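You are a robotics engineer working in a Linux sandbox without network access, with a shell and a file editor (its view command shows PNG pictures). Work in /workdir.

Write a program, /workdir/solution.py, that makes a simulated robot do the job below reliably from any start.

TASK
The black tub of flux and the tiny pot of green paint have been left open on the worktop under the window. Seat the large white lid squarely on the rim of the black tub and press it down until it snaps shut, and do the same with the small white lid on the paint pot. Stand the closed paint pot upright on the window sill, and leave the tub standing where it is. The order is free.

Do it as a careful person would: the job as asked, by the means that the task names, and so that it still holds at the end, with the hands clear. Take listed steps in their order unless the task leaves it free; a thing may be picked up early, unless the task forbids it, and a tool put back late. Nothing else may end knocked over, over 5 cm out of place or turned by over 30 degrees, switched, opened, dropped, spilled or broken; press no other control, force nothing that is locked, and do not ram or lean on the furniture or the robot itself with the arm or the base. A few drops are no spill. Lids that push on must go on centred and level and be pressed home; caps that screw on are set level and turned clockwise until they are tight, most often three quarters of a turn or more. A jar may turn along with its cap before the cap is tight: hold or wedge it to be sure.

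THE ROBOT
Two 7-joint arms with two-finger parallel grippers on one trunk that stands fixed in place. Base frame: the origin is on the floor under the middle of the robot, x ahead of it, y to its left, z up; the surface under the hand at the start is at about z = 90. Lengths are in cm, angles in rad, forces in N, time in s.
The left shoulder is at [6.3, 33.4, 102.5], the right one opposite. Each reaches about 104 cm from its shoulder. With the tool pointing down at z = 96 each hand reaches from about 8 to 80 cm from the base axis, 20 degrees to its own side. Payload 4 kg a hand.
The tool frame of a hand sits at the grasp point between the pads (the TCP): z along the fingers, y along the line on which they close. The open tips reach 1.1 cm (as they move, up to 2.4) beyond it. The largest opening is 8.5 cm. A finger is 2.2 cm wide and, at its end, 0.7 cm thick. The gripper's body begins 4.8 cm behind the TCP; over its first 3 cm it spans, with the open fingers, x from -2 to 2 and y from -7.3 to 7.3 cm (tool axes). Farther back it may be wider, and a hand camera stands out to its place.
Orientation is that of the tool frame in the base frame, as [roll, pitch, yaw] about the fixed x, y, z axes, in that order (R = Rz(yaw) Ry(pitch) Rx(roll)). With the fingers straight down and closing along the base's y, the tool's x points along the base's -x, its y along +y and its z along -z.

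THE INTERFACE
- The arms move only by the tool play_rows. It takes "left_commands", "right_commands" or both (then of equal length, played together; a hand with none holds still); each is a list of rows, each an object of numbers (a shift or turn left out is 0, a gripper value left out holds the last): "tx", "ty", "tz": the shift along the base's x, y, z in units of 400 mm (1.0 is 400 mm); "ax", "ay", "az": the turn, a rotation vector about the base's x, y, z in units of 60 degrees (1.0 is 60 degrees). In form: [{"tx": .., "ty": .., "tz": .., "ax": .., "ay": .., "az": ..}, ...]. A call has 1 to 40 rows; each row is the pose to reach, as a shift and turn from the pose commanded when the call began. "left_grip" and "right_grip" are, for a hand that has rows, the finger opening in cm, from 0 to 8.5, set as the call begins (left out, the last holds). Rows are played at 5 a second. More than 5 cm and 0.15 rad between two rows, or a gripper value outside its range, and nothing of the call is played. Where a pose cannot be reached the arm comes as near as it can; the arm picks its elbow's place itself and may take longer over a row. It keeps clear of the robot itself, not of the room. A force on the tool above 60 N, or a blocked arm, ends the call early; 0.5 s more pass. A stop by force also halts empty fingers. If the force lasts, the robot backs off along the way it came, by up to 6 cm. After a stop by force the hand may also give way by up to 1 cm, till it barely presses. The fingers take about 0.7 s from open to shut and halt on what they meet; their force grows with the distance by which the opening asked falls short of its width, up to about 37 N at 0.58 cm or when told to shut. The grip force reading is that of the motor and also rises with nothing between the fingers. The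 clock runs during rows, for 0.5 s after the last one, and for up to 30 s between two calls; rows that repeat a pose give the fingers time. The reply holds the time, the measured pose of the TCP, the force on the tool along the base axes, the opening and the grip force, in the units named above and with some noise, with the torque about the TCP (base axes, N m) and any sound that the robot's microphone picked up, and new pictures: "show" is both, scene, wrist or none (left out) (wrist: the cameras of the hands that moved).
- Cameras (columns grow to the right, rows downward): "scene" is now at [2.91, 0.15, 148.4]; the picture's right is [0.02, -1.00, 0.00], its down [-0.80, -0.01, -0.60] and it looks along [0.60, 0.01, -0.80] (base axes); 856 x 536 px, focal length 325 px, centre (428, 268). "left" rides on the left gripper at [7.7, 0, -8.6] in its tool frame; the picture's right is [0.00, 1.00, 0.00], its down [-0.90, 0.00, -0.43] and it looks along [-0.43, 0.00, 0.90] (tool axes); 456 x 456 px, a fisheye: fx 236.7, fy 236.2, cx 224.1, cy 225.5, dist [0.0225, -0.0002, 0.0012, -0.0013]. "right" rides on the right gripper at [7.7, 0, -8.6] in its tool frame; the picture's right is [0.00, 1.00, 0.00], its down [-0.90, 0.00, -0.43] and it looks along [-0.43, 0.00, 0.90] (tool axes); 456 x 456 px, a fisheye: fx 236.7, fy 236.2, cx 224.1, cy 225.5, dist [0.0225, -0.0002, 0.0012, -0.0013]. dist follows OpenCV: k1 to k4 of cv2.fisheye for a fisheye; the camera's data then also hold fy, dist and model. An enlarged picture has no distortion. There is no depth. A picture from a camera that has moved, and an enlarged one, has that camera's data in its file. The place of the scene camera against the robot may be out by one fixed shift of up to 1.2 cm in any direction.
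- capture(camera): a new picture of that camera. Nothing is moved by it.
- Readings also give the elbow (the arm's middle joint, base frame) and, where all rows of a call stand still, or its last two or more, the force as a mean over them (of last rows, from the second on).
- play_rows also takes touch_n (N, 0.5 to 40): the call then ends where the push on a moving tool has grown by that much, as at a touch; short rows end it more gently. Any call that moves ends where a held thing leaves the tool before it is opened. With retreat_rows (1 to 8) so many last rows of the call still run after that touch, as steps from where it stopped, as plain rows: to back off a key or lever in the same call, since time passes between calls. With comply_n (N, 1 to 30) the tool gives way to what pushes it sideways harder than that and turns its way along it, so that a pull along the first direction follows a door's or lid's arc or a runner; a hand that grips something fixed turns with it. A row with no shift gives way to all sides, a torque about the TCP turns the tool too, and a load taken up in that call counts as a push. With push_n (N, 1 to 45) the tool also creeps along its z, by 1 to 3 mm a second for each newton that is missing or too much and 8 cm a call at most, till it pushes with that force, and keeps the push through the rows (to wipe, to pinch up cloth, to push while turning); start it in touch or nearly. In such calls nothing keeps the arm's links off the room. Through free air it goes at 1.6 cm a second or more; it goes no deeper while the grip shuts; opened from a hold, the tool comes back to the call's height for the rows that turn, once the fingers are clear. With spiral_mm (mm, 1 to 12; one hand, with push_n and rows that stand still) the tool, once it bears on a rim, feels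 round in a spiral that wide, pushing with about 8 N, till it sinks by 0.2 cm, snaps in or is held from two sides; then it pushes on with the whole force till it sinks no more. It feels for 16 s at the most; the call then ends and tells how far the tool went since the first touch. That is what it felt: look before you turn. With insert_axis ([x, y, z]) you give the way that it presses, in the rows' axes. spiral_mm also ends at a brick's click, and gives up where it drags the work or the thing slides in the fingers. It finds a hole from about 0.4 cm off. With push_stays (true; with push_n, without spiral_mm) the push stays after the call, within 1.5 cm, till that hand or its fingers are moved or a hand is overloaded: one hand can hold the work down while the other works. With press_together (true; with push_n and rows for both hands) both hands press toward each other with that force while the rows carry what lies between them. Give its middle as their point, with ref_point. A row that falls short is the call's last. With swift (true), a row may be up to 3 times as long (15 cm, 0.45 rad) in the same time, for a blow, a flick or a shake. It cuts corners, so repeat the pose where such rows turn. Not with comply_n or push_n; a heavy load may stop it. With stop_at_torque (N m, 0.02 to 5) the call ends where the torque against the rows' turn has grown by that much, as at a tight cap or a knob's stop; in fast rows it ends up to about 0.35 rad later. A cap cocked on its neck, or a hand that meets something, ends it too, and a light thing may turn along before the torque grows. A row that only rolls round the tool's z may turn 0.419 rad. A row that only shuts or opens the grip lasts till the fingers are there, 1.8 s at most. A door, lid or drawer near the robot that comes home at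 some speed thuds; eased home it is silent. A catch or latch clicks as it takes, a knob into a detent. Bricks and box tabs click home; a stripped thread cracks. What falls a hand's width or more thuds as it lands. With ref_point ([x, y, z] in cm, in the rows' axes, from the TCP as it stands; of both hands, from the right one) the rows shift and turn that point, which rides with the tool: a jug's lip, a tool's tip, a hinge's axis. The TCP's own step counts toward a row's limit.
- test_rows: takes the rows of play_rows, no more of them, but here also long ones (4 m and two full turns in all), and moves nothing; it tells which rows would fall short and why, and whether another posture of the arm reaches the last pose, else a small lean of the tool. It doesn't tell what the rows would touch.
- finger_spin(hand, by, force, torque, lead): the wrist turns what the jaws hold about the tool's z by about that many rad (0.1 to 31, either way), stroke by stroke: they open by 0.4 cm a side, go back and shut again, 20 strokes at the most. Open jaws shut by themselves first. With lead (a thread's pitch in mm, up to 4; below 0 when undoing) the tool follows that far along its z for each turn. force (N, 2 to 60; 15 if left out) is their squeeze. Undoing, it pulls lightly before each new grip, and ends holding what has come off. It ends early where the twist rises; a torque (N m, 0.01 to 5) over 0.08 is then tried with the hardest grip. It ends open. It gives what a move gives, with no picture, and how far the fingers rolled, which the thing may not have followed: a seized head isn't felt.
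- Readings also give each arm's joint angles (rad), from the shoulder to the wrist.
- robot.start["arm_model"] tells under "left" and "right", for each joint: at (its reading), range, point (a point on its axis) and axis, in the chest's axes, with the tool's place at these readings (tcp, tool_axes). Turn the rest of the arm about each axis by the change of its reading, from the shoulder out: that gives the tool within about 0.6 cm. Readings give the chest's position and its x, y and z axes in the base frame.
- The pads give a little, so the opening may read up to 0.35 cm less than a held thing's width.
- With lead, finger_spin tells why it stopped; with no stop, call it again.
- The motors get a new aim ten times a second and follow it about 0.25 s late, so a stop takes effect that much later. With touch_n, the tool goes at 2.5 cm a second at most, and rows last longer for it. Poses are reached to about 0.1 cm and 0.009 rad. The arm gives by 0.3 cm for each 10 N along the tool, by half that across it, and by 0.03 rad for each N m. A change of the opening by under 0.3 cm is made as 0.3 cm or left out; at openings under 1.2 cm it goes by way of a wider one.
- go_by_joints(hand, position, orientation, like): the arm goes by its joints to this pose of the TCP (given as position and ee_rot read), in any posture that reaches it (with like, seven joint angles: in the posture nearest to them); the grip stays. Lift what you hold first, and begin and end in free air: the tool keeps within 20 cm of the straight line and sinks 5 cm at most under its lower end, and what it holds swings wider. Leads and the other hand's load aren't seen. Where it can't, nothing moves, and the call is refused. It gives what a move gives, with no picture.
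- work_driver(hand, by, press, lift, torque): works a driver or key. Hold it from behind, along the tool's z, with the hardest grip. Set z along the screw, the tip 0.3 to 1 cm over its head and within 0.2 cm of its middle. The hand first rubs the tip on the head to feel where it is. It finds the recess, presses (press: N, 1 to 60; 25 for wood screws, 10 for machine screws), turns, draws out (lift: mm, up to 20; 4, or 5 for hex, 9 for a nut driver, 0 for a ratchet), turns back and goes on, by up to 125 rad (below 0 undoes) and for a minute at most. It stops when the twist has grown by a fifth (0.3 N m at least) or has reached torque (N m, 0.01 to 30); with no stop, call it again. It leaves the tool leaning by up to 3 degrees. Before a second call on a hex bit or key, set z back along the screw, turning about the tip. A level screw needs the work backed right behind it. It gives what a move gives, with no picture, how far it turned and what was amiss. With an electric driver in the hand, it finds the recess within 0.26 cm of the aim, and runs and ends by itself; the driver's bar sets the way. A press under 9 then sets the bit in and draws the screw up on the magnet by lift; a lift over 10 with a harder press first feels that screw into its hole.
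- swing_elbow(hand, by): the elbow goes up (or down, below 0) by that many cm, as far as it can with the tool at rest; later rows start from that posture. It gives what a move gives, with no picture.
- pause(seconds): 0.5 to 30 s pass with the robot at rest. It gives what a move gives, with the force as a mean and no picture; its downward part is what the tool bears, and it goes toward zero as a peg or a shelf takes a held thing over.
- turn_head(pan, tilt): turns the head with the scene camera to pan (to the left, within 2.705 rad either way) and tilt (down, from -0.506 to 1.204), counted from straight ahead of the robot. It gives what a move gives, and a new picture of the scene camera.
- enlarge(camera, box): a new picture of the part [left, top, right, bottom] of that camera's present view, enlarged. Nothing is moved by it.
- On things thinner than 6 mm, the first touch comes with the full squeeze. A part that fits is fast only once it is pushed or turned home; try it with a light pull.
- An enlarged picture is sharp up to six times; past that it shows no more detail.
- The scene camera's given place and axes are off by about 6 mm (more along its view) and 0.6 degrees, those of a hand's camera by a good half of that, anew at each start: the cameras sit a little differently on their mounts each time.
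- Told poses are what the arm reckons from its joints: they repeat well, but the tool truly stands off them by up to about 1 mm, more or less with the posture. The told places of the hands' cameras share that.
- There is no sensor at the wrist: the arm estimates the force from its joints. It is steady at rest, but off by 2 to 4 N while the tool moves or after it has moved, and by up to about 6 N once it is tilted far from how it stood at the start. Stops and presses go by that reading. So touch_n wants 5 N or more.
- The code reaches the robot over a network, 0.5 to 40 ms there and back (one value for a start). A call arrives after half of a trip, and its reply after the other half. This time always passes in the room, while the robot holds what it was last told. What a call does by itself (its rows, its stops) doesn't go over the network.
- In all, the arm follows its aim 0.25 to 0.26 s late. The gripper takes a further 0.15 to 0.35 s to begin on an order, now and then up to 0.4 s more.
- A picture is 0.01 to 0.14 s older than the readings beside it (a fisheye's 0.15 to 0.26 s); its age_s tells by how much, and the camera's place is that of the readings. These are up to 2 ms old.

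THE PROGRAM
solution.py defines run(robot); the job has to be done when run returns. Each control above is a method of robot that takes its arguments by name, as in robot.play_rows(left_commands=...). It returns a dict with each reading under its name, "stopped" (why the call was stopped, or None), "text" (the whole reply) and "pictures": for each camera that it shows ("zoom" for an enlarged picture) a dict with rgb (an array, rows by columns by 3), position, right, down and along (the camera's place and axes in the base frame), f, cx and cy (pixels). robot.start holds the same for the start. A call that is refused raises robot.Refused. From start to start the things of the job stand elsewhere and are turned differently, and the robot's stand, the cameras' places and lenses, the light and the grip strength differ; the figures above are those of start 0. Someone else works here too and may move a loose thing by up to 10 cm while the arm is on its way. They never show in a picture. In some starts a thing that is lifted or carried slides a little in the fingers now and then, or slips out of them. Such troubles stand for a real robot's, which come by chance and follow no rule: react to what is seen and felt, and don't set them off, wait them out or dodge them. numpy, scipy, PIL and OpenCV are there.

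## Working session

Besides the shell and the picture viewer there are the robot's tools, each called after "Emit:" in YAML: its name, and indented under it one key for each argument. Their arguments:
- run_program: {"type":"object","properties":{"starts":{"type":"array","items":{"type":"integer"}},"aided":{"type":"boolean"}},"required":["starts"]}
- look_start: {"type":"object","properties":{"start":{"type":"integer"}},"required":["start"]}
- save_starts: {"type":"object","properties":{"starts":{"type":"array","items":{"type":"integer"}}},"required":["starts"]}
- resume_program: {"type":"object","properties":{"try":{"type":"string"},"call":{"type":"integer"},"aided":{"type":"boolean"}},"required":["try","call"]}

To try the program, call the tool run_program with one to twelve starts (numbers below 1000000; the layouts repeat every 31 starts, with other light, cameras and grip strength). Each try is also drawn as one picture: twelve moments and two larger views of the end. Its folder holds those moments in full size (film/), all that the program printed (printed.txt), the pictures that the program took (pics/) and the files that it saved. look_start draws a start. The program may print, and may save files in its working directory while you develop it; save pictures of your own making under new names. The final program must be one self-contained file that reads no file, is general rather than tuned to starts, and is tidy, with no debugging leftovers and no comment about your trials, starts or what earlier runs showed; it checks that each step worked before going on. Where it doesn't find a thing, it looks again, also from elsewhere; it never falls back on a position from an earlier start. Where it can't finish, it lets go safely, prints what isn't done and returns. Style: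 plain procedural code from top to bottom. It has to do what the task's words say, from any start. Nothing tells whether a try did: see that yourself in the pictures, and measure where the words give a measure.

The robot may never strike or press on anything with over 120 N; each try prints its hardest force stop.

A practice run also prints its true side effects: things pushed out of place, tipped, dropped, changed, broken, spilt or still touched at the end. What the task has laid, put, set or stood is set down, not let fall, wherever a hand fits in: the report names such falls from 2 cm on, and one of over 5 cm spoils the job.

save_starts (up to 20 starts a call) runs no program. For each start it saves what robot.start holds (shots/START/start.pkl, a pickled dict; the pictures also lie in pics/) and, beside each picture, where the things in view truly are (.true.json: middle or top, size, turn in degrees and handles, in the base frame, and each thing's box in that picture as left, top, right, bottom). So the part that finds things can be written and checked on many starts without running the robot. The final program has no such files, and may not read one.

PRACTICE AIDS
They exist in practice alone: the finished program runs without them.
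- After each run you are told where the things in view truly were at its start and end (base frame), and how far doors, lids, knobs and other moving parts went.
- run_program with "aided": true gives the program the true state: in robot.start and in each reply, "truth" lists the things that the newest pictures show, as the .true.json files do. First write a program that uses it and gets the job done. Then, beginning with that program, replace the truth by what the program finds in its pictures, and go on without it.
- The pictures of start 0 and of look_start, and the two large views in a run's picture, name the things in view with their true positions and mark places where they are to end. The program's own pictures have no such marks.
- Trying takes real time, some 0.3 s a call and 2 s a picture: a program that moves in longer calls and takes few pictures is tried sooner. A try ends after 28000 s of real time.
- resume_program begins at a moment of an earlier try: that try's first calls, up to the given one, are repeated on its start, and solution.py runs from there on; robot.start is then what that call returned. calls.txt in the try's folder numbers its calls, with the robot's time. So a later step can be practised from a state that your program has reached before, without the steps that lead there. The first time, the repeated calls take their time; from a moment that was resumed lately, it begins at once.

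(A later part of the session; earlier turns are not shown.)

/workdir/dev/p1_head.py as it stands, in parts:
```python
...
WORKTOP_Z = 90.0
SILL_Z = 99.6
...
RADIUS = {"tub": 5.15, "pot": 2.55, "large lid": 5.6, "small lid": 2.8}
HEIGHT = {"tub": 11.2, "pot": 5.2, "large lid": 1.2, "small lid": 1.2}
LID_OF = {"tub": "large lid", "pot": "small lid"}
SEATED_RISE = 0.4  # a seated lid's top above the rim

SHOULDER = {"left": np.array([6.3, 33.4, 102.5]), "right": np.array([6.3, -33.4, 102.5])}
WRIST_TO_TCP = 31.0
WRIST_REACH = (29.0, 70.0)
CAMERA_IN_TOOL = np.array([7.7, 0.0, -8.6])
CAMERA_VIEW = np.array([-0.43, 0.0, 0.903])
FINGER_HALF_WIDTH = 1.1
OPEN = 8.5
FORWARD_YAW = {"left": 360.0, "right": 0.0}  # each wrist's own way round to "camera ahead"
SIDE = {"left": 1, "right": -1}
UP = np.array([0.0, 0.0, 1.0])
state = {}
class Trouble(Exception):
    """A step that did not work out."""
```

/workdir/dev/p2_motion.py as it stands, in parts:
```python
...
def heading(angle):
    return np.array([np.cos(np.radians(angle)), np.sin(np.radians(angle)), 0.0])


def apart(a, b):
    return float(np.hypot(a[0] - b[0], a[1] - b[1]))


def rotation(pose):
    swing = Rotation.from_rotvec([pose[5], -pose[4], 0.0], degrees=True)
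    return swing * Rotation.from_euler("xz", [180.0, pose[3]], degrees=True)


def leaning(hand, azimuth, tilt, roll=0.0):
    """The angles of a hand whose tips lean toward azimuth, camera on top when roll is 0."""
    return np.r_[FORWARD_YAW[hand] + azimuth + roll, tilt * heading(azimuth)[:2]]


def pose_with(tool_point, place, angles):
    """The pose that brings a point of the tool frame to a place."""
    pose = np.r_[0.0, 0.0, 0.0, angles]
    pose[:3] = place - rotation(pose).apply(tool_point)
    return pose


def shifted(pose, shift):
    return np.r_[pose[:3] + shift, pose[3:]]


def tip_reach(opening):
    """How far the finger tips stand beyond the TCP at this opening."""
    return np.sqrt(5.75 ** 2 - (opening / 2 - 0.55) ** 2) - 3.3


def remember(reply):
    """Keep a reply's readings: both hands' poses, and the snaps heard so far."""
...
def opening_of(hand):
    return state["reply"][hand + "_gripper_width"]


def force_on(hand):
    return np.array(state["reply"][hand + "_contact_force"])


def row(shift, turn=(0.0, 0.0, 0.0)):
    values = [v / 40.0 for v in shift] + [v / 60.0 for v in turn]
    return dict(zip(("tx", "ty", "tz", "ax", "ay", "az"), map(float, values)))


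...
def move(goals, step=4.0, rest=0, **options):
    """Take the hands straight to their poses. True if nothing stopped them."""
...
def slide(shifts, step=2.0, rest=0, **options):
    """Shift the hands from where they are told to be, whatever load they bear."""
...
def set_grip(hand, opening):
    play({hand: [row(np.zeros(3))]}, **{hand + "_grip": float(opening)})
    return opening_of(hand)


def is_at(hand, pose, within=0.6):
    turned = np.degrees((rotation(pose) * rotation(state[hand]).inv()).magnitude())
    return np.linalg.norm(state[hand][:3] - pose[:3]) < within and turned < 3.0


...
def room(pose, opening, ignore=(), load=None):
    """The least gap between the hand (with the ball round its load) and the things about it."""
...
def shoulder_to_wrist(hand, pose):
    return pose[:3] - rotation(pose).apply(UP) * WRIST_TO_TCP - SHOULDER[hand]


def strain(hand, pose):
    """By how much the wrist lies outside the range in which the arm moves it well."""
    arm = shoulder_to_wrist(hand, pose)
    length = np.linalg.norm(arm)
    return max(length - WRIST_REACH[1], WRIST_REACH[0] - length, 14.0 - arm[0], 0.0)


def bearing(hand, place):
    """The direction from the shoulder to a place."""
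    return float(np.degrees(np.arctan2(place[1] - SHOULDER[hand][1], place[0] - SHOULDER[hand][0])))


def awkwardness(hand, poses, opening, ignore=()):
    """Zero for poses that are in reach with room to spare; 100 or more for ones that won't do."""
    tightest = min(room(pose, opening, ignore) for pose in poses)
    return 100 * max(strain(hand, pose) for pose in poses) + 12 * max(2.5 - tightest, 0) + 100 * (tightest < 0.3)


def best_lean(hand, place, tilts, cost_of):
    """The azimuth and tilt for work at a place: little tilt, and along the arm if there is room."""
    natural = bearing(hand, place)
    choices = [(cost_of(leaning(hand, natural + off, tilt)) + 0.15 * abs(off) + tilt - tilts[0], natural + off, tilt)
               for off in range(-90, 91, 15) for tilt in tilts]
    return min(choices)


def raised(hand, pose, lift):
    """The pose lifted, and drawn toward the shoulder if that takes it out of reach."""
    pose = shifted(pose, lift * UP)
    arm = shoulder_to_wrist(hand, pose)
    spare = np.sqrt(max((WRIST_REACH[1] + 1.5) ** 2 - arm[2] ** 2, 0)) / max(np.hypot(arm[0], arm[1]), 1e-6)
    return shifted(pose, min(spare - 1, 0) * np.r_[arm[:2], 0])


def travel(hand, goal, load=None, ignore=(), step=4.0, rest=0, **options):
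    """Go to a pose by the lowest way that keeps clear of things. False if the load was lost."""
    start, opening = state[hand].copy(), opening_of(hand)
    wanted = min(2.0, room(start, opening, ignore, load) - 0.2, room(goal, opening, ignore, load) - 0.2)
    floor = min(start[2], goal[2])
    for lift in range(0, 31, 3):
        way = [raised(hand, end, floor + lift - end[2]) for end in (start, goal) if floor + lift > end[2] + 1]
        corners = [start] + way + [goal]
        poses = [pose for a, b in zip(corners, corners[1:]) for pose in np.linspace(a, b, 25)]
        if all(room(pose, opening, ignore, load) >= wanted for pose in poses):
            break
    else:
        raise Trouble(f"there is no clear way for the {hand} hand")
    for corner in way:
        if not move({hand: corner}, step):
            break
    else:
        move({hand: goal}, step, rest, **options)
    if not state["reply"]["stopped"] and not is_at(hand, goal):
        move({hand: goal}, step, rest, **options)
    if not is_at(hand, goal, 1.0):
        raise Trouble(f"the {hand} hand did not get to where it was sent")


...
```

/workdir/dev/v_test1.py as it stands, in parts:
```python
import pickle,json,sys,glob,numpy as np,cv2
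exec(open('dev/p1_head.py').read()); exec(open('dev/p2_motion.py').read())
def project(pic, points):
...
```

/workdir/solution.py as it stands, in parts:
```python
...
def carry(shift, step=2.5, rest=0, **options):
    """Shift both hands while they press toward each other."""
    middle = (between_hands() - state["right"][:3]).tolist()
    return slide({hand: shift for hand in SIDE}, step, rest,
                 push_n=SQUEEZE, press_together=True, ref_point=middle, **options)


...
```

View /workdir/pics/a.png

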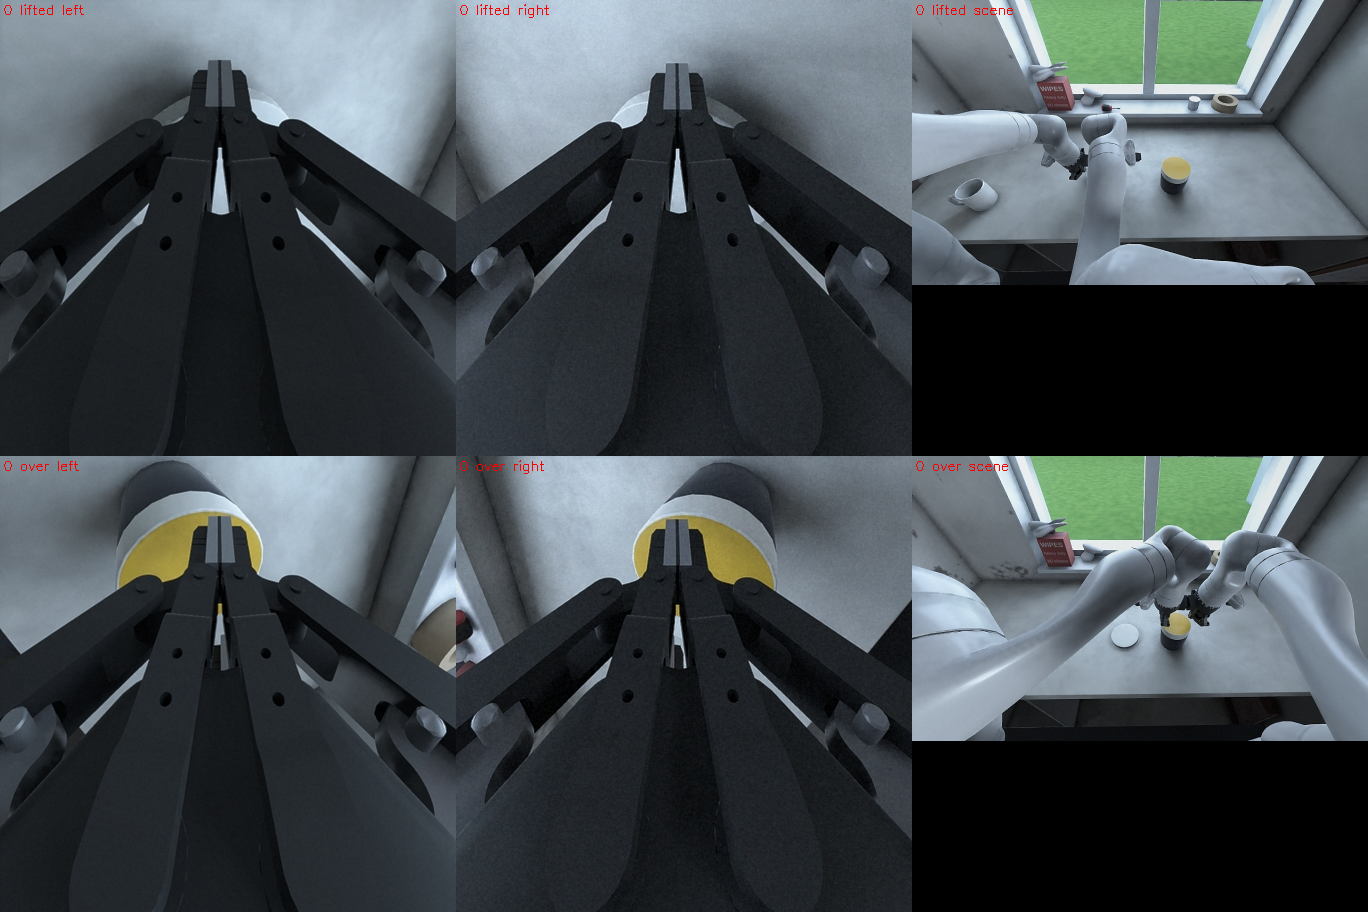

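```bash
cd /workdir; python3 - <<'EOF'
import pickle,numpy as np
for s in range(0,31,3):
    st=pickle.load(open(f'shots/{s}/start.pkl','rb'))
    print(s,np.round(st['left_position'],1),np.round(st['right_position'],1),np.round(st['left_ee_rot'],2),np.round(st['right_ee_rot'],2),np.round(st['left_joint angles'],1),np.round(st['right_joint angles'],1))
print(st.keys())
print(st['arm_model']['right'])
EOF
cat runs/011_start8/solution.py | tail -30; cat runs/011_start8/printed.txt | cut -c1-250 | head -40
```

```text
0 [ 37.2   5.8 115.6] [ 31.4 -33.6 120. ] [-3.14  0.   -3.14] [-3.14  0.    3.14] [ 0.7  0.2 -0.   1.2  0.   1.7  2.4] [ 1.4 -0.3  0.9  1.5  0.3  1.8  2.7]
3 [ 34.2  53.7 115.6] [ 40.6 -21.6 115.6] [ 3.14  0.   -3.14] [-3.14  0.    3.14] [-0.4  0.1  0.3  1.4 -0.   1.6 -2.5] [-0.5  0.3 -1.2  1.4  0.3  1.7  2.6]
6 [ 45.8  -2.9 119.5] [ 34.6 -30.2 121.8] [-3.14  0.   -3.14] [ 3.13 -0.    3.14] [ 0.7  0.7 -0.   0.4  0.   2.1  2.4] [ 1.9 -0.4  1.1  1.4  0.4  1.9  2.5]
9 [ 40.7  21.3 115.6] [ 34.4 -15.1 118. ] [-3.14  0.   -3.14] [ 3.14  0.   -3.14] [-0.2  0.2 -0.7  1.4  0.1  1.6  2.7] [0.6 0.1 0.  1.4 0.  1.7 2.6]
12 [ 34.6  14.9 120.1] [ 34.5 -14.9 118.7] [-3.14  0.   -3.14] [-3.14  0.   -3.14] [ 0.6  0.1  0.1  1.3 -0.   1.8  2.6] [ 0.6  0.1 -0.   1.3  0.   1.7  2.6]
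15 [ 35.   13.7 115.6] [ 35.9 -11.2 115.6] [ 3.14  0.   -3.14] [3.14 0.   3.14] [ 0.2  0.1 -0.4  1.4  0.   1.6  2.5] [ 0.6  0.1 -0.1  1.4  0.   1.6  2.5]
18 [ 33.4  54.7 115.6] [ 34.8 -14.3 118.2] [-3.14  0.    3.14] [-3.14  0.   -3.14] [-0.6  0.1  0.1  1.4 -0.   1.6 -2.5] [ 0.6  0.1 -0.   1.3  0.   1.7  2.6]
21 [ 36.4   9.3 119.6] [ 37.8 -26.  120.2] [3.14 0.   3.14] [-3.14  0.    3.14] [ 0.6  0.2 -0.   1.2  0.   1.8  2.5] [ 2.  -0.2  1.6  1.3  0.2  1.8  2.7]
24 [ 46.7  57.5 115.6] [ 38.9 -24.4 117.8] [3.14 0.   3.14] [ 3.14 -0.   -3.14] [-0.3  0.4  0.5  1.  -0.2  1.8 -2.4] [ 2.2 -0.4  1.4  1.4  0.4  1.8  2.5]
27 [ 42.5  17.5 115.6] [ 32.6 -18.8 121.9] [-3.14  0.   -3.14] [-3.14  0.   -3.14] [ 0.   0.2 -0.5  1.3  0.1  1.7  2.6] [ 0.5 -0.   0.   1.3  0.   1.8  2.7]
30 [ 32.5  56.  120.8] [ 41.1 -20.6 115.6] [3.14 0.   3.14] [-3.14  0.    3.14] [-0.5  0.1  0.3  1.2 -0.   1.8 -2.4] [-0.3  0.2 -0.9  1.3  0.2  1.7  2.6]
dict_keys(['stopped', 'text', 't', 'left_position', 'left_ee_rot', 'left_contact_force', 'left_ft_torque', 'left_gripper_width', 'left_gripper_force', 'left_joint angles', 'left_elbow', 'right_position', 'right_ee_rot', 'right_contact_force', 'right_ft_torque', 'right_gripper_width', 'right_gripper_force', 'right_joint angles', 'right_elbow', 'chest position', 'chest axes', 'head pan, tilt', 'pictures', 'arm_model'])
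{'at': [-0.33423, 0.22881, -0.88383, 1.33169, 0.17698, 1.66208, 2.62166], 'range': [[-3.05433, 3.05433], [-2.19911, 2.19911], [-3.05433, 3.05433], [0.03491, 2.53073], [-3.05433, 3.05433], [-2.04204, 2.04204], [-3.05433, 3.05433]], 'point': [[6.0, -33.0, -12.84], [5.82, -33.51, 0.0], [10.12, -35.68, 20.49], [14.31, -36.7, 41.09], [32.0, -25.84, 43.1], [41.14, -20.58, 44.06], [41.13, -20.57, 27.31]], 'axis': [[0.0, 0.0, 1.0], [0.328, 0.9447, 0.0], [-0.2143, 0.0744, -0.9739], [-0.5033, 0.8461, 0.1754], [-0.8641, -0.4951, -0.0909], [-0.4972, 0.8676, 0.0001], [0.0004, 0.0001, 1.0]], 'slides': [False, False, False, False, False, False, False], 'tcp': [41.12, -20.57, 13.11], 'tool_axes': [[-1.0, -0.0004, 0.0004], [-0.0004, 1.0, -0.0001], [-0.0004, -0.0001, -1.0]]}
_play=play
def play(rows,**o):
    r=_play(rows,**o); upd(r)
    known=('t:','left_','right_','chest','head','left joints','right joints')
    ex=[l for l in r['text'].split('\n') if not l.startswith(known)]
    if ex: print('  t',r['t'],[e[:150] for e in ex])
    return r
_bl=plan_pinch
def plan_pinch(*a):
    p=_bl(*a); print('pinch plan',p); return p
def begin(robot,yl=180.,yr=0.):
    state.clear()
    state.update(robot=robot, snaps=0, yaw={"left": yl, "right": yr}, tops={}, sill=np.inf)
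    remember(robot.start); upd(robot.start)
def rel(name,hand='right'):
    t=TT[TRUE[name]]; r=state['reply']
    print('t',r['t'],'in tool',np.round(rotation(state[hand]).inv().apply(np.array(t['centre'])-state[hand][:3]),2),'at',t['centre'],'tilt',t['tilt'],'w',r[hand+'_gripper_width'],r[hand+'_gripper_force'],np.round(state[hand],1))
def js(h='right'):
    r=state['reply']; print(np.round(state[h],1),r[h+'_joint angles'],r[h+'_elbow'],'wrist dist %.1f'%np.linalg.norm(shoulder_to_wrist(h,state[h])))
def run(robot):
    begin(robot,180,30)
    js()
    for by in (-5,-5,-5,15,5,5):
        r=remember(robot.swing_elbow(hand='right',by=by)); print(by,[l for l in r['text'].split('\n') if not l.startswith(('t:','left','right_','chest','head'))]); js()
    move({'right':np.r_[60,-20,110,leaning('right',10,25)]}); js()
    move({'right':np.r_[78,14,108,leaning('right',35,45)]}); js()
    move({'right':np.r_[60,-20,110,leaning('right',10,25)]}); js()
    move({'right':np.r_[78,-35,108,leaning('right',0,35)]}); js()
    move({'right':np.r_[40,-35,100,leaning('right',0,15)]}); js()
    move({'right':np.r_[45,15,105,leaning('right',40,15)]}); js()
[ 72.9  -5.2 101.3  22.7  22.6   9.3] [3.061, -1.08, 1.665, 0.981, 1.321, 1.396, -0.524] [42.8, -34.71, 122.9] wrist dist 65.4
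-5 ['right hand out of reach, approached as far as the arm can: row 1']
[ 72.9  -5.1 101.3  22.7  22.5   9.4] [3.061, -1.124, 1.566, 0.981, 1.415, 1.45, -0.539] [43.6, -34.79, 121.21] wrist dist 65.4
-5 ['right hand out of reach, approached as far as the arm can: row 1']
[ 72.9  -5.1 101.3  22.7  22.5   9.4] [3.061, -1.124, 1.567, 0.981, 1.414, 1.45, -0.539] [43.6, -34.79, 121.21] wrist dist 65.4
-5 ['right hand out of reach, approached as far as the arm can: row 1']
[ 72.9  -5.1 101.3  22.7  22.5   9.4] [3.061, -1.124, 1.567, 0.981, 1.414, 1.45, -0.539] [43.6, -34.79, 121.21] wrist dist 65.4
15 ['right hand out of reach, approached as far as the arm can: row 1']
[ 72.9  -5.1 101.3  22.7  22.6   9.5] [3.061, -1.084, 1.658, 0.981, 1.328, 1.398, -0.527] [42.89, -34.72, 122.72] wrist dist 65.4
5 ['right hand out of reach, approached as far as the arm can: row 1']
[ 72.9  -5.1 101.3  22.7  22.6   9.5] [3.061, -1.084, 1.656, 0.981, 1.33, 1.398, -0.527] [42.89, -34.72, 122.72] wrist dist 65.4
5 ['right hand out of reach, approached as far as the arm can: row 1']
[ 72.9  -5.1 101.3  22.7  22.5   9.4] [3.061, -1.084, 1.656, 0.981, 1.33, 1.398, -0.527] [42.89, -34.72, 122.72] wrist dist 65.4
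[ 60.  -20.  110.   10.2  24.8   4.7] [2.539, -0.798, 1.421, 1.484, 1.121, 1.436, -0.827] [31.1, -48.89, 132.29] wrist dist 55.1
  t 26.6 ['right hand out of reach, approached as far as the arm can: row 7 (row 7: joint 1 at its end (1 is at the shoulder); short by 2.8 cm and 0.035 rad)']
[ 71.3   1.4 108.7  25.9  32.   17.7] [3.063, -0.983, 1.623, 1.096, 1.358, 1.243, -0.634] [40.7, -34.51, 126.32] wrist dist 63.4
[ 60.  -20.1 110.1  10.   24.9   4.7] [2.536, -0.791, 1.426, 1.485, 1.115, 1.429, -0.829] [30.8, -48.92, 132.51] wrist dist 55.2
[ 7.800e+01 -3.500e+01  1.079e+02 -1.000e-01  3.480e+01 -0.000e+00] [2.524, -0.986, 1.593, 1.148, 1.356, 1.272, -0.602] [35.0, -52.2, 126.2] wrist dist 62.3
[ 39.9 -35.1 100.    0.   15.2  -0.6] [1.857, -0.805, 1.089, 2.124, 0.929, 1.358, -1.033] [15.31, -61.41, 132.09] wrist dist 37.5
[ 45.1  15.1 105.   40.   11.5   9.5] [1.185, 0.6, 0.536, 1.101, -0.286, 1.25, -0.016] [15.61, -10.91, 137.0] wrist dist 63.3
```

```bash
cd /workdir; mkdir -p dev/old; cp dev/p[1-4]*.py dev/old/
python3 - <<'EOF'
import re
p=open('dev/p1_head.py').read()
p=p.replace('''FORWARD_YAW = {"left": 360.0, "right": 0.0}  # each wrist's own way round to "camera ahead"\n''','''PARKED = {"left": np.array([40.0, 54.0, 116.0]), "right": np.array([40.0, -44.0, 116.0])}\n''')
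open('dev/p1_head.py','w').write(p)
m=open('dev/p2_motion.py').read()
m=m.replace('''def leaning(hand, azimuth, tilt, roll=0.0):''','''def leaning(azimuth, tilt, roll=0.0):''').replace('FORWARD_YAW[hand] + azimuth + roll','azimuth + roll')
m=m.replace('leaning(hand, natural + off, tilt)','leaning(natural + off, tilt)')
m=m.replace('''    length = np.linalg.norm(arm)
    return max(length - WRIST_REACH[1], WRIST_REACH[0] - length, 14.0 - arm[0], 0.0)''','''    length = np.linalg.norm(arm)
    twist = abs(pose[3] - np.degrees(np.arctan2(arm[1], arm[0])))
    return max(length - WRIST_REACH[1], WRIST_REACH[0] - length, 14.0 - arm[0], (twist - 160.0) / 10, 0.0)''')
m=m[:m.index('def travel(')]+'''def clear_way(hand, goal, load, ignore):
    """The corners of a way to a pose: over things for an empty hand, low and round them with a load."""
    start, opening = state[hand], opening_of(hand)
    wanted = min(2.0, *(room(end, opening, ignore, load) - 0.2 for end in (start, goal)))
    floor = max(start[2], goal[2]) if load is None else min(start[2], goal[2])
    aside = np.cross(UP, goal[:3] - start[:3]) / max(apart(start, goal), 1e-6)
    for lift in range(0, 31, 3):
        first, last = (raised(hand, end, floor + lift - end[2]) for end in (start, goal))
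        for detour in (0, -6, 6, -12, 12):
            middle = shifted((first + last) / 2, detour * aside)
            if detour and (load is None or strain(hand, middle) > 0):
                continue
            corners = [start, first, middle, last, goal] if detour else [start, first, last, goal]
            poses = [pose for a, b in zip(corners, corners[1:]) for pose in np.linspace(a, b, 25)]
            if all(room(pose, opening, ignore, load) >= wanted for pose in poses):
                return corners[1:]
    raise Trouble(f"there is no clear way for the {hand} hand")


def travel(hand, goal, load=None, ignore=()):
    """Take a hand to a pose and bring it to rest there."""
    *corners, _ = clear_way(hand, goal, load, ignore)
    step = 4.0 if load is None else 2.5
    for corner in corners:
        if not is_at(hand, corner) and np.abs(corner - goal).max() > 0.5 and not move({hand: corner}, step):
            raise Trouble(f"the {hand} hand was stopped: {state['reply']['stopped']}")
    for _ in range(2):
        if not move({hand: goal}, step, rest=2):
            raise Trouble(f"the {hand} hand was stopped: {state['reply']['stopped']}")
        if is_at(hand, goal):
            return
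    raise Trouble(f"the {hand} hand did not get to where it was sent")


def parked_pose(hand):
    """High at the hand's own side, out of the head camera's view."""
    return np.r_[PARKED[hand], leaning(0.0, 20.0)]


def unfold(hand):
    """Bring a raised, empty hand to its parked pose, in the posture that reaches the whole worktop."""
    goal = parked_pose(hand)
    arm = shoulder_to_wrist(hand, goal)
    inward = float(-SIDE[hand] * np.arctan2(arm[1], arm[0]))
    reply = state["robot"].go_by_joints(hand=hand, position=goal[:3].tolist(),
                                        orientation=rotation(goal).as_euler("xyz").tolist(),
                                        like=[inward, 0.5, 0.0, 1.3, 0.0, 1.4, -inward])
    state["yaw"][hand] = goal[3]
    remember(reply)


def park(hand):
    if not is_at(hand, parked_pose(hand)):
        travel(hand, parked_pose(hand))
'''
open('dev/p2_motion.py','w').write(m)
EOF
cat > dev/p4_task.py <<'EOF'


# ---------------------------------------------------------------- in the right hand's jaws

GRIP_SMALL = 2 * RADIUS["small lid"] - 0.7


def lowest_corner(opening):
    """The middle of the finger tips' lower edge, for a hand that leans camera on top."""
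    return np.array([-FINGER_HALF_WIDTH, 0.0, tip_reach(opening)])


def lid_hold(top, angles):
    """The pose in which the pads hold the small lid by its skirt and reach no lower than that."""
    corner = top - 0.7 * heading(angles[0]) - (HEIGHT["small lid"] - 0.15) * UP
    return pose_with(lowest_corner(2 * RADIUS["small lid"]), corner, angles)


def pot_hold(top, angles):
    """The pose in which the pads hold the closed pot round its lid."""
    return np.r_[top - 1.2 * UP, angles]


def plan_holds(hold_at, ends, tilts):
    """The hand's angles at each end (top, things to ignore) of a carry that keeps its load level."""
    def best(top, ignore, tilt):
        def cost_of(angles):
            hold = hold_at(top, angles)
            return awkwardness("right", [hold, shifted(hold, 3 * UP)], WIDE, ignore)
        return best_lean("right", top, [tilt], cost_of)

    plans = [[best(top, ignore, tilt) for top, ignore in ends] for tilt in tilts]
    plan = min(plans, key=lambda ends: sum(end[0] for end in ends) + ends[0][2])
    if max(end[0] for end in plan) >= 100:
        raise Trouble("there is no room for the right hand")
    return [leaning(azimuth, tilt) for _, azimuth, tilt in plan]


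def is_holding():
    return abs(opening_of("right") - 2 * RADIUS["small lid"]) < 0.4


def take(hold_at, angles, names):
    """Grip the small lid, alone or on its pot. Gives the place of its top in the tool frame."""
    top = state["tops"]["small lid"]
    set_grip("right", WIDE)
    travel("right", shifted(hold_at(top, angles), 3.5 * UP), ignore=names)
    seen = measure("small lid", top)
    if seen is None or apart(seen, top) > 0.6:
        raise Trouble("the small lid is no longer where it was")
    if not move({"right": hold_at(seen, angles)}, step=0.5, touch_n=8):
        slide({"right": 4 * UP})
        raise Trouble("the fingers met something beside the small lid")
    set_grip("right", GRIP_SMALL)
    if not is_holding():
        let_go()
        raise Trouble("the fingers did not close on the small lid")
    return rotation(state["right"]).inv().apply(seen - state["right"][:3])


def held_top(in_hand):
    """Where the top of the held small lid is now, for it may have slid in the fingers."""
    expected = state["right"][:3] + rotation(state["right"]).apply(in_hand)
    seen = measure("small lid", expected, held=True) if is_holding() else None
    if seen is None:
        raise Trouble("the small lid is not in the fingers as it was taken")
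    return seen


def lower_until_touch(gap):
    """Lower what is held by up to a little more than this gap. True if it came to rest on something."""
    return not slide({"right": -(gap + 1.2) * UP}, step=0.25, touch_n=6) and is_holding()


def let_go():
    """Open the fingers and draw the hand up and back."""
    set_grip("right", WIDE)
    slide({"right": 2.5 * UP - 2.5 * rotation(state["right"]).apply(UP)})


def put_back(hold, load, names, in_hand):
    """After a trouble, set what is still held down where it was taken, or note where it fell."""
    if is_holding():
        travel("right", shifted(hold, 2.5 * UP), load, names)
        lower_until_touch(2.5)
    below = state["right"][:3] + rotation(state["right"]).apply(in_hand)
    for name in names:
        state["tops"][name] = np.r_[below[:2], state["tops"][name][2]]
    let_go()


def put_on_small_lid():
    lid, pot = state["tops"]["small lid"], state["tops"]["pot"]
    both = ("small lid", "pot")
    own = both if lies_on("pot") else both[:1]
    taking, putting = plan_holds(lid_hold, [(lid, own), (pot + SEATED_RISE * UP, both)], range(15, 41, 5))
    in_hand = take(lid_hold, taking, own)
    hold, load = state["right"].copy(), np.r_[in_hand, RADIUS["small lid"]]
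    try:
        slide({"right": 2.5 * UP}, step=1.0)
        travel("right", pose_with(in_hand, pot - 6.0 * heading(putting[0]) + 3.0 * UP, putting), load, own)
        seen = measure("pot", pot)
        if seen is None or apart(seen, pot) > 1.5:
            raise Trouble("the pot is no longer where it was")
        state["tops"]["pot"] = seen
        seat = seen + SEATED_RISE * UP
        slide({"right": seat + 2.0 * UP - held_top(in_hand)}, rest=2)
        for _ in range(3):
            top = held_top(in_hand)
            if apart(top, seat) < 0.06:
                break
            slide({"right": (seat - top) * (1 - UP)}, rest=2)
        if not lower_until_touch(top[2] - seat[2]):
            raise Trouble("the small lid did not come to rest on the pot")
    except Trouble:
        put_back(hold, load, both[:1], in_hand)
        raise
    state["tops"]["small lid"] = seat
    let_go()


def stand_pot_on_sill():
    both = ("small lid", "pot")
    tall = HEIGHT["pot"] + SNAPPED_RISE
    spot = np.r_[free_spot_on_sill(), SILL_Z + tall]
    top = find("small lid")
    state["tops"]["pot"] = top - SNAPPED_RISE * UP
    taking, putting = plan_holds(pot_hold, [(top, both), (spot, both)], range(25, 61, 5))
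    in_hand = take(pot_hold, taking, both)
    hold = state["right"].copy()
    load = np.r_[in_hand - rotation(hold).inv().apply(tall / 2 * UP), 3.5]
    try:
        slide({"right": 2.5 * UP}, step=1.0)
        before = np.r_[state["sill"] - 6.0, spot[1], spot[2] + 2.5]
        travel("right", pose_with(in_hand, before, putting), load, both)
        slide({"right": spot + 2.5 * UP - held_top(in_hand)}, rest=2)
        if not lower_until_touch(held_top(in_hand)[2] - spot[2]):
            raise Trouble("the pot did not come to rest on the sill")
    except Trouble:
        put_back(hold, load, both, in_hand)
        raise
    state["tops"].update({"small lid": spot, "pot": spot - SNAPPED_RISE * UP})
    let_go()


# ---------------------------------------------------------------- between both hands

SPLAY = 6.0
SQUEEZE = 15.0


def pinch_pose(hand, top, azimuth, tilt, gap):
    """The pose in which the flat side of a shut hand stands this far off the large lid's skirt."""
    own = azimuth - SIDE[hand] * SPLAY
    corner = np.array([-FINGER_HALF_WIDTH, SIDE[hand] * -0.7, tip_reach(0.0)])
    place = (top + (RADIUS["large lid"] + gap) * heading(own + SIDE[hand] * 90)
             - max(0.7 * np.cos(np.radians(tilt)) - 0.4, 0) * heading(own) - (HEIGHT["large lid"] - 0.18) * UP)
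    return pose_with(corner, place, leaning(own, tilt, SIDE[hand] * 90))


def plan_pinch(lid, seat):
    """The cost, azimuth and tilt of the best two-handed hold for both ends of the carry."""
    both = ("large lid", "tub")
    choices = []
    for azimuth in range(-50, 51, 10):
        for tilt in range(20, 51, 5):
            cost = 0.4 * abs(azimuth) + tilt - 20
            for hand in SIDE:
                taking = [pinch_pose(hand, top, azimuth, tilt, 1.2) for top in (lid, np.r_[lid[:2], seat[2] + 4])]
                cost += awkwardness(hand, taking, 0.0, both if lies_on("tub") else both[:1])
                cost += awkwardness(hand, [pinch_pose(hand, seat + 4 * UP, azimuth, tilt, 0.0)], 0.0, both)
            choices.append((cost, azimuth, tilt))
    return min(choices)


def between_hands():
    return (state["left"][:3] + state["right"][:3]) / 2


def spread(across, by, rest=0):
    slide({hand: SIDE[hand] * by * across for hand in SIDE}, step=0.5, rest=rest)


def squeeze(across, width):
    """Close in until both hands press on the large lid. False if it is not between them."""
    for _ in range(12):
        play_in_width = (state["left"][:3] - state["right"][:3]) @ across - width
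        missing = SQUEEZE - (force_on("left") - force_on("right")) @ across / 2
        if missing < 3.0 or play_in_width < -0.7:
            break
        spread(across, -min(0.02 * missing, 0.2), rest=2)
    return missing < 3.0 and abs(play_in_width) < 0.7


def put_on_large_lid():
    lid, tub = state["tops"]["large lid"], state["tops"]["tub"]
    seat = tub + SEATED_RISE * UP
    cost, azimuth, tilt = plan_pinch(lid, seat)
    if cost >= 100:
        raise Trouble("there is no room for both hands at the large lid")
    across = heading(azimuth + 90)

    def poses(gap, lift=0.0):
        return {hand: pinch_pose(hand, lid + lift * UP, azimuth, tilt, gap) for hand in SIDE}

    for hand in ("right", "left"):
        set_grip(hand, 0.0)
        travel(hand, poses(1.2, 5.0)[hand])
    peek("hover")
    seen = measure("large lid", lid, least=0.2)
    if seen is None or apart(seen, lid) > 0.6:
        raise Trouble("the large lid is no longer where it was")
    if not move(poses(1.2), step=0.5, touch_n=8):
        move(poses(1.2, 5.0))
        raise Trouble("the fingers met something beside the large lid")
    move(poses(0.0), step=0.4, rest=2)
    width = (poses(0.0)["left"] - poses(0.0)["right"])[:3] @ across
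    in_hands = lid - (poses(0.0)["left"] + poses(0.0)["right"])[:3] / 2

    def bring(top, step=2.0):
        legs = int(np.ceil(np.linalg.norm(top - in_hands - between_hands()) / 14.0))
        for left in range(max(legs, 1), 0, -1):
            shift = (top - in_hands - between_hands()) / left
            if not (slide({hand: shift for hand in SIDE}, step, rest=2) and squeeze(across, width)):
                raise Trouble("the large lid is no longer between the hands")
            peek("leg")

    try:
        if not squeeze(across, width):
            raise Trouble("the hands did not close on the large lid")
        off = lid - in_hands - between_hands()
        in_hands += off - across * (off @ across)
        peek("pinched")
        bring(lid + 1.5 * UP, step=0.5)
        bring(np.r_[lid[:2], seat[2] + 4.0])
        bring(seat + 4.0 * UP)
        seen = measure("tub", tub, least=0.2)
        if seen is None or apart(seen, tub) > 0.6:
            bring(np.r_[lid[:2], seat[2] + 4.0])
            bring(lid + 1.5 * UP)
            bring(lid, step=0.25)
            raise Trouble("the tub is no longer where it was")
        bring(seat + 1.4 * UP, step=1.0)
        bring(seat + 1.4 * UP)
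        bring(seat - 0.1 * UP, step=0.25)
    finally:
        top = between_hands() + in_hands
        state["tops"]["large lid"] = resting_top("large lid", top)
        spread(across, 2.0)
        slide({hand: 4.0 * UP - 3.0 * heading(azimuth) for hand in SIDE})
        park("left")


# ---------------------------------------------------------------- pressing a lid home

def press_home(jar):
    """Feel whether the lid is seated, and if so press its middle harder and harder until it snaps."""
    lid = LID_OF[jar]
    top = state["tops"][lid]
    edge = lowest_corner(0.0)

    def plan_for(hand):
        def cost_of(angles):
            poses = [pose_with(edge, top + lift * UP, angles) for lift in (0, 2.5)]
            return awkwardness(hand, poses, 0.0, (jar, lid))
        return best_lean(hand, top, range(5, 51, 5), cost_of) + (hand,)

    _, azimuth, tilt, hand = min(plan_for(hand) for hand in (SIDE if jar == "tub" else ["right"]))
    if hand == "left":
        park("right")
    set_grip(hand, 0.0)
    travel(hand, pose_with(edge, top + 2.5 * UP, leaning(azimuth, tilt)))
    touched = not slide({hand: -3.5 * UP}, step=0.3, touch_n=6)
    height = (state[hand][:3] + rotation(state[hand]).apply(edge))[2]
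    print("touched", lid, "at", round(height, 2), hand, round(azimuth), tilt, force_on(hand))
    snaps, force = state["snaps"], 0
    if touched and abs(height - state["tops"][jar][2] - SEATED_RISE) < 0.25:
        for force in (10, 13, 16, 19, 22, 25, 28, 32, 36, 40, 45):
            stopped = play({hand: [row(np.zeros(3))] * 6}, push_n=force, insert_axis=[0, 0, -1])["stopped"]
            if stopped or state["snaps"] > snaps:
                break
    elif touched:
        state["tops"][lid] = np.r_[top[:2], height]
    print("pressed", lid, force, force_on(hand), state["snaps"] > snaps)
    slide({hand: (3.0 + force / 10) * UP}, step=0.6)
    park("left")


# ---------------------------------------------------------------- the job

def lies_on(jar):
    return apart(state["tops"][LID_OF[jar]], state["tops"][jar]) < RADIUS[jar]


def recover(trouble):
    print("Trying again:", trouble)
    for hand in SIDE:
        if not is_at(hand, parked_pose(hand)):
            slide({hand: 3.0 * UP - 2.0 * rotation(state[hand]).apply(UP)})
    park("left")


def close(jar):
    lid, snaps = LID_OF[jar], state["snaps"]
    for _ in range(TRIES):
        try:
            find(lid)
            if not lies_on(jar):
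                find(jar)
            elif apart(state["tops"][lid], state["tops"][jar]) < 0.6:
                press_home(jar)
            if state["snaps"] > snaps:
                return True
            put_on_large_lid() if jar == "tub" else put_on_small_lid()
        except Trouble as trouble:
            recover(trouble)
    return False


def put_pot_away():
    for _ in range(TRIES):
        try:
            stand_pot_on_sill()
            if find("small lid")[2] > SILL_Z:
                return True
        except Trouble as trouble:
            recover(trouble)
    return False


def run(robot):
    state.clear()
    state.update(robot=robot, snaps=0, yaw={"left": 0.0, "right": 0.0}, tops={}, mount=np.zeros(6))
    remember(robot.start)
    try:
        for hand in SIDE:
            unfold(hand)
        survey()
        find("tub")
        calibrate()
        print("pot closed", close("pot"))
        print("pot away", put_pot_away())
        print("tub closed", close("tub"))
        park("right")
    except Trouble as trouble:
        print("Not done:", trouble)
EOF
python3 - <<'EOF'
p=open('/workdir/dev/p1_head.py').read()
p=p.replace('''SEATED_RISE = 0.4  # a seated lid's top above the rim\n''','''SEATED_RISE = 0.4  # a seated lid's top above the rim\nSNAPPED_RISE = 0.3\nTRIES = 7\n''').replace('OPEN = 8.5\n','WIDE = 8.0  # the opening for looking and for taking the small lid\n')
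open('/workdir/dev/p1_head.py','w').write(p)
EOF
cat > dev/p3_aided.py <<'EOF'
# aided stand-ins that also collect pictures
import pickle
TRUE={'tub':'flux tub','pot':'paint tester pot','large lid':'flux tub lid','small lid':'paint tester pot lid'}
LOG=[]; TT={}
def upd(r):
    for t in r.get('truth') or []:
        o=TT.get(t['name'])
        if o and 'centre' in t and t['name'] not in (TRUE['large lid'],TRUE['small lid']) and np.linalg.norm(np.subtract(o['centre'],t['centre']))>0.25 and t['foot_top_z'][0]<90.1: print('   TRUTH MOVED',t['name'],o['centre'],t['centre'],t['tilt'],'t',r['t'])
        TT[t['name']]=t
def true_top(name):
    upd(state['reply']); t=TT[TRUE[name]]
    return np.array(t['centre'])+HEIGHT[name]/2*UP
def log(kind,name,pic,**kw):
    LOG.append(dict(kind=kind,name=name,pic=pic,truth=dict(TT),left=state['left'].copy(),right=state['right'].copy(),**kw))
def project(pic, points):
    d = np.asarray(points, float) - pic["position"]
    x, y, z = d @ pic["right"], d @ pic["down"], d @ pic["along"]
    if pic.get("model") == "fisheye":
        r = np.hypot(x, y) + 1e-9
        a = np.arctan2(r, z)
        scale = a * (1 + sum(k * a ** (2 * i + 2) for i, k in enumerate(pic["dist"]))) / r
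    else:
        scale = 1 / np.maximum(z, 1e-3)
    return pic["cx"] + pic["f"] * x * scale, pic["cy"] + pic.get("fy", pic["f"]) * y * scale
def camera_now(hand):
    R=rotation(state[hand]); pic=dict(state['robot'].start['pictures'][hand])
    pic.update(position=state[hand][:3]+R.apply(CAMERA_IN_TOOL),right=R.apply([0,1,0]),down=R.apply([-0.903,0,-0.43]),along=R.apply(CAMERA_VIEW))
    return pic
def measure(name,near,held=False,least=0.5,kind='zoom'):
    cam=camera_now('right')
    ring=near+(RADIUS[name]+1.8)*np.array([heading(a) for a in range(0,360,15)])
    u,v=project(cam,ring)
    half=max(np.ptp(u),np.ptp(v))/2; cu,cv=(u.min()+u.max())/2,(v.min()+v.max())/2
    box=[int(np.clip(c,0,456)) for c in (cu-half,cv-half,cu+half,cv+half)]
    r=state['robot'].enlarge(camera='right',box=box); upd(r)
    t=np.array(TT[TRUE[name]]['centre'])+HEIGHT[name]/2*UP
    log('held' if held else 'part' if least<0.5 else kind,name,r['pictures']['zoom'],near=near)
    if np.linalg.norm(t-near)>0.2 or TT[TRUE[name]]['tilt']: print('measure',name,'held' if held else '',t,'tilt',TT[TRUE[name]]['tilt'],'near',np.round(near,2),'t',r['t'])
    return t if np.linalg.norm(t-near)<2 else None
def view_pose(top,angles,distance):
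    return pose_with(CAMERA_IN_TOOL+distance*CAMERA_VIEW,top,angles)
def go_look(top,distance):
    cost,az,tilt=best_lean('right',top,range(25,66,5),lambda a:awkwardness('right',[view_pose(top,a,distance)],WIDE))
    if cost>50: print('view cost',cost,az,tilt,top)
    if opening_of('right')<WIDE-0.3: set_grip('right',WIDE)
    travel('right',view_pose(top,leaning(az,tilt),distance))
    r=state['robot'].capture(camera='right'); upd(r)
    return r['pictures']['right']
def resting_top(name,top):
    jar=[j for j in LID_OF if LID_OF[j]==name][0]
    j=state['tops'][jar]
    return np.r_[top[:2],j[2]+SEATED_RISE if apart(top,j)<RADIUS[jar] else WORKTOP_Z+HEIGHT[name]]
def find(name):
    top=state['tops'][name]
    for _ in range(3):
        pic=go_look(top,max(115.5-top[2],19))
        log('wide',name,pic,near=top)
        top2=true_top(name)
        if np.linalg.norm(top-top2)<1: break
        print('ELSEWHERE',name,np.round(top,1),top2,'tilt',TT[TRUE[name]]['tilt']); top=top2
    if TT[TRUE[name]]['tilt']>30: 
        measure(name,top2); raise Trouble('tipped '+name)
    state['tops'][name]=measure(name,top2)
    return state['tops'][name]
def survey():
    upd(state['robot'].start)
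    r=remember(state['robot'].turn_head(pan=0.0,tilt=0.78)); upd(r)
    log('scene',None,r['pictures']['scene'])
    state['sill']=TT['garden window sill']['top'][0]-6
    for n in TRUE: state['tops'][n]=true_top(n)
def calibrate():
    top=find('small lid'); nat=bearing('right',top)
    for az,tilt,d in ((nat+70,8,24),(nat-90,8,24),(nat,42,24),(nat,25,15)):
        top=true_top('small lid')
        pose=pose_with(CAMERA_IN_TOOL,top+d*UP,leaning(az,tilt))
        if room(pose,WIDE)<2: print('skip view'); continue
        travel('right',pose)
        measure('small lid',top,kind='calib')
def free_spot_on_sill():
    s=TT['garden window sill']['top']; tub=state['tops']['tub']
    ys=[y for y in np.arange(s[1]-22,s[1]+8,2) if np.hypot(y-tub[1],s[0]-1.5-tub[0])>18]
    spot=np.array([s[0]-1.5,ys[0] if ys else s[1]+8])
    log('sill',None,go_look(np.r_[s[0]-6,spot[1],SILL_Z],24.0))
    return spot
def peek(kind):
    t=TT['flux tub lid']
    print(kind,'t',state['reply']['t'],'mid',np.round(between_hands(),2),'sep %.2f'%np.linalg.norm(state['left'][:3]-state['right'][:3]),force_on('left'),force_on('right'))
_play=play
def play(rows,**o):
    r=_play(rows,**o); upd(r)
    known=('t:','left_','right_','chest','head','left joints','right joints')
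    ex=[l for l in r['text'].split('\n') if not l.startswith(known) and 'changed by as much as was asked' not in l]
    if ex: print('  t',r['t'],[e[:150] for e in ex],np.round(state['right'],1),r['right_joint angles'])
    return r
_bl=plan_pinch
def plan_pinch(*a):
    p=_bl(*a); print('pinch plan',p); return p
_run=run
def run(robot):
    try: _run(robot)
    finally: pickle.dump(LOG,open('log.pkl','wb'))
EOF
cat dev/p1_head.py dev/p2_motion.py dev/p4_task.py dev/p3_aided.py > solution.py; python3 -c "import solution"
```

```text
(no output)
```

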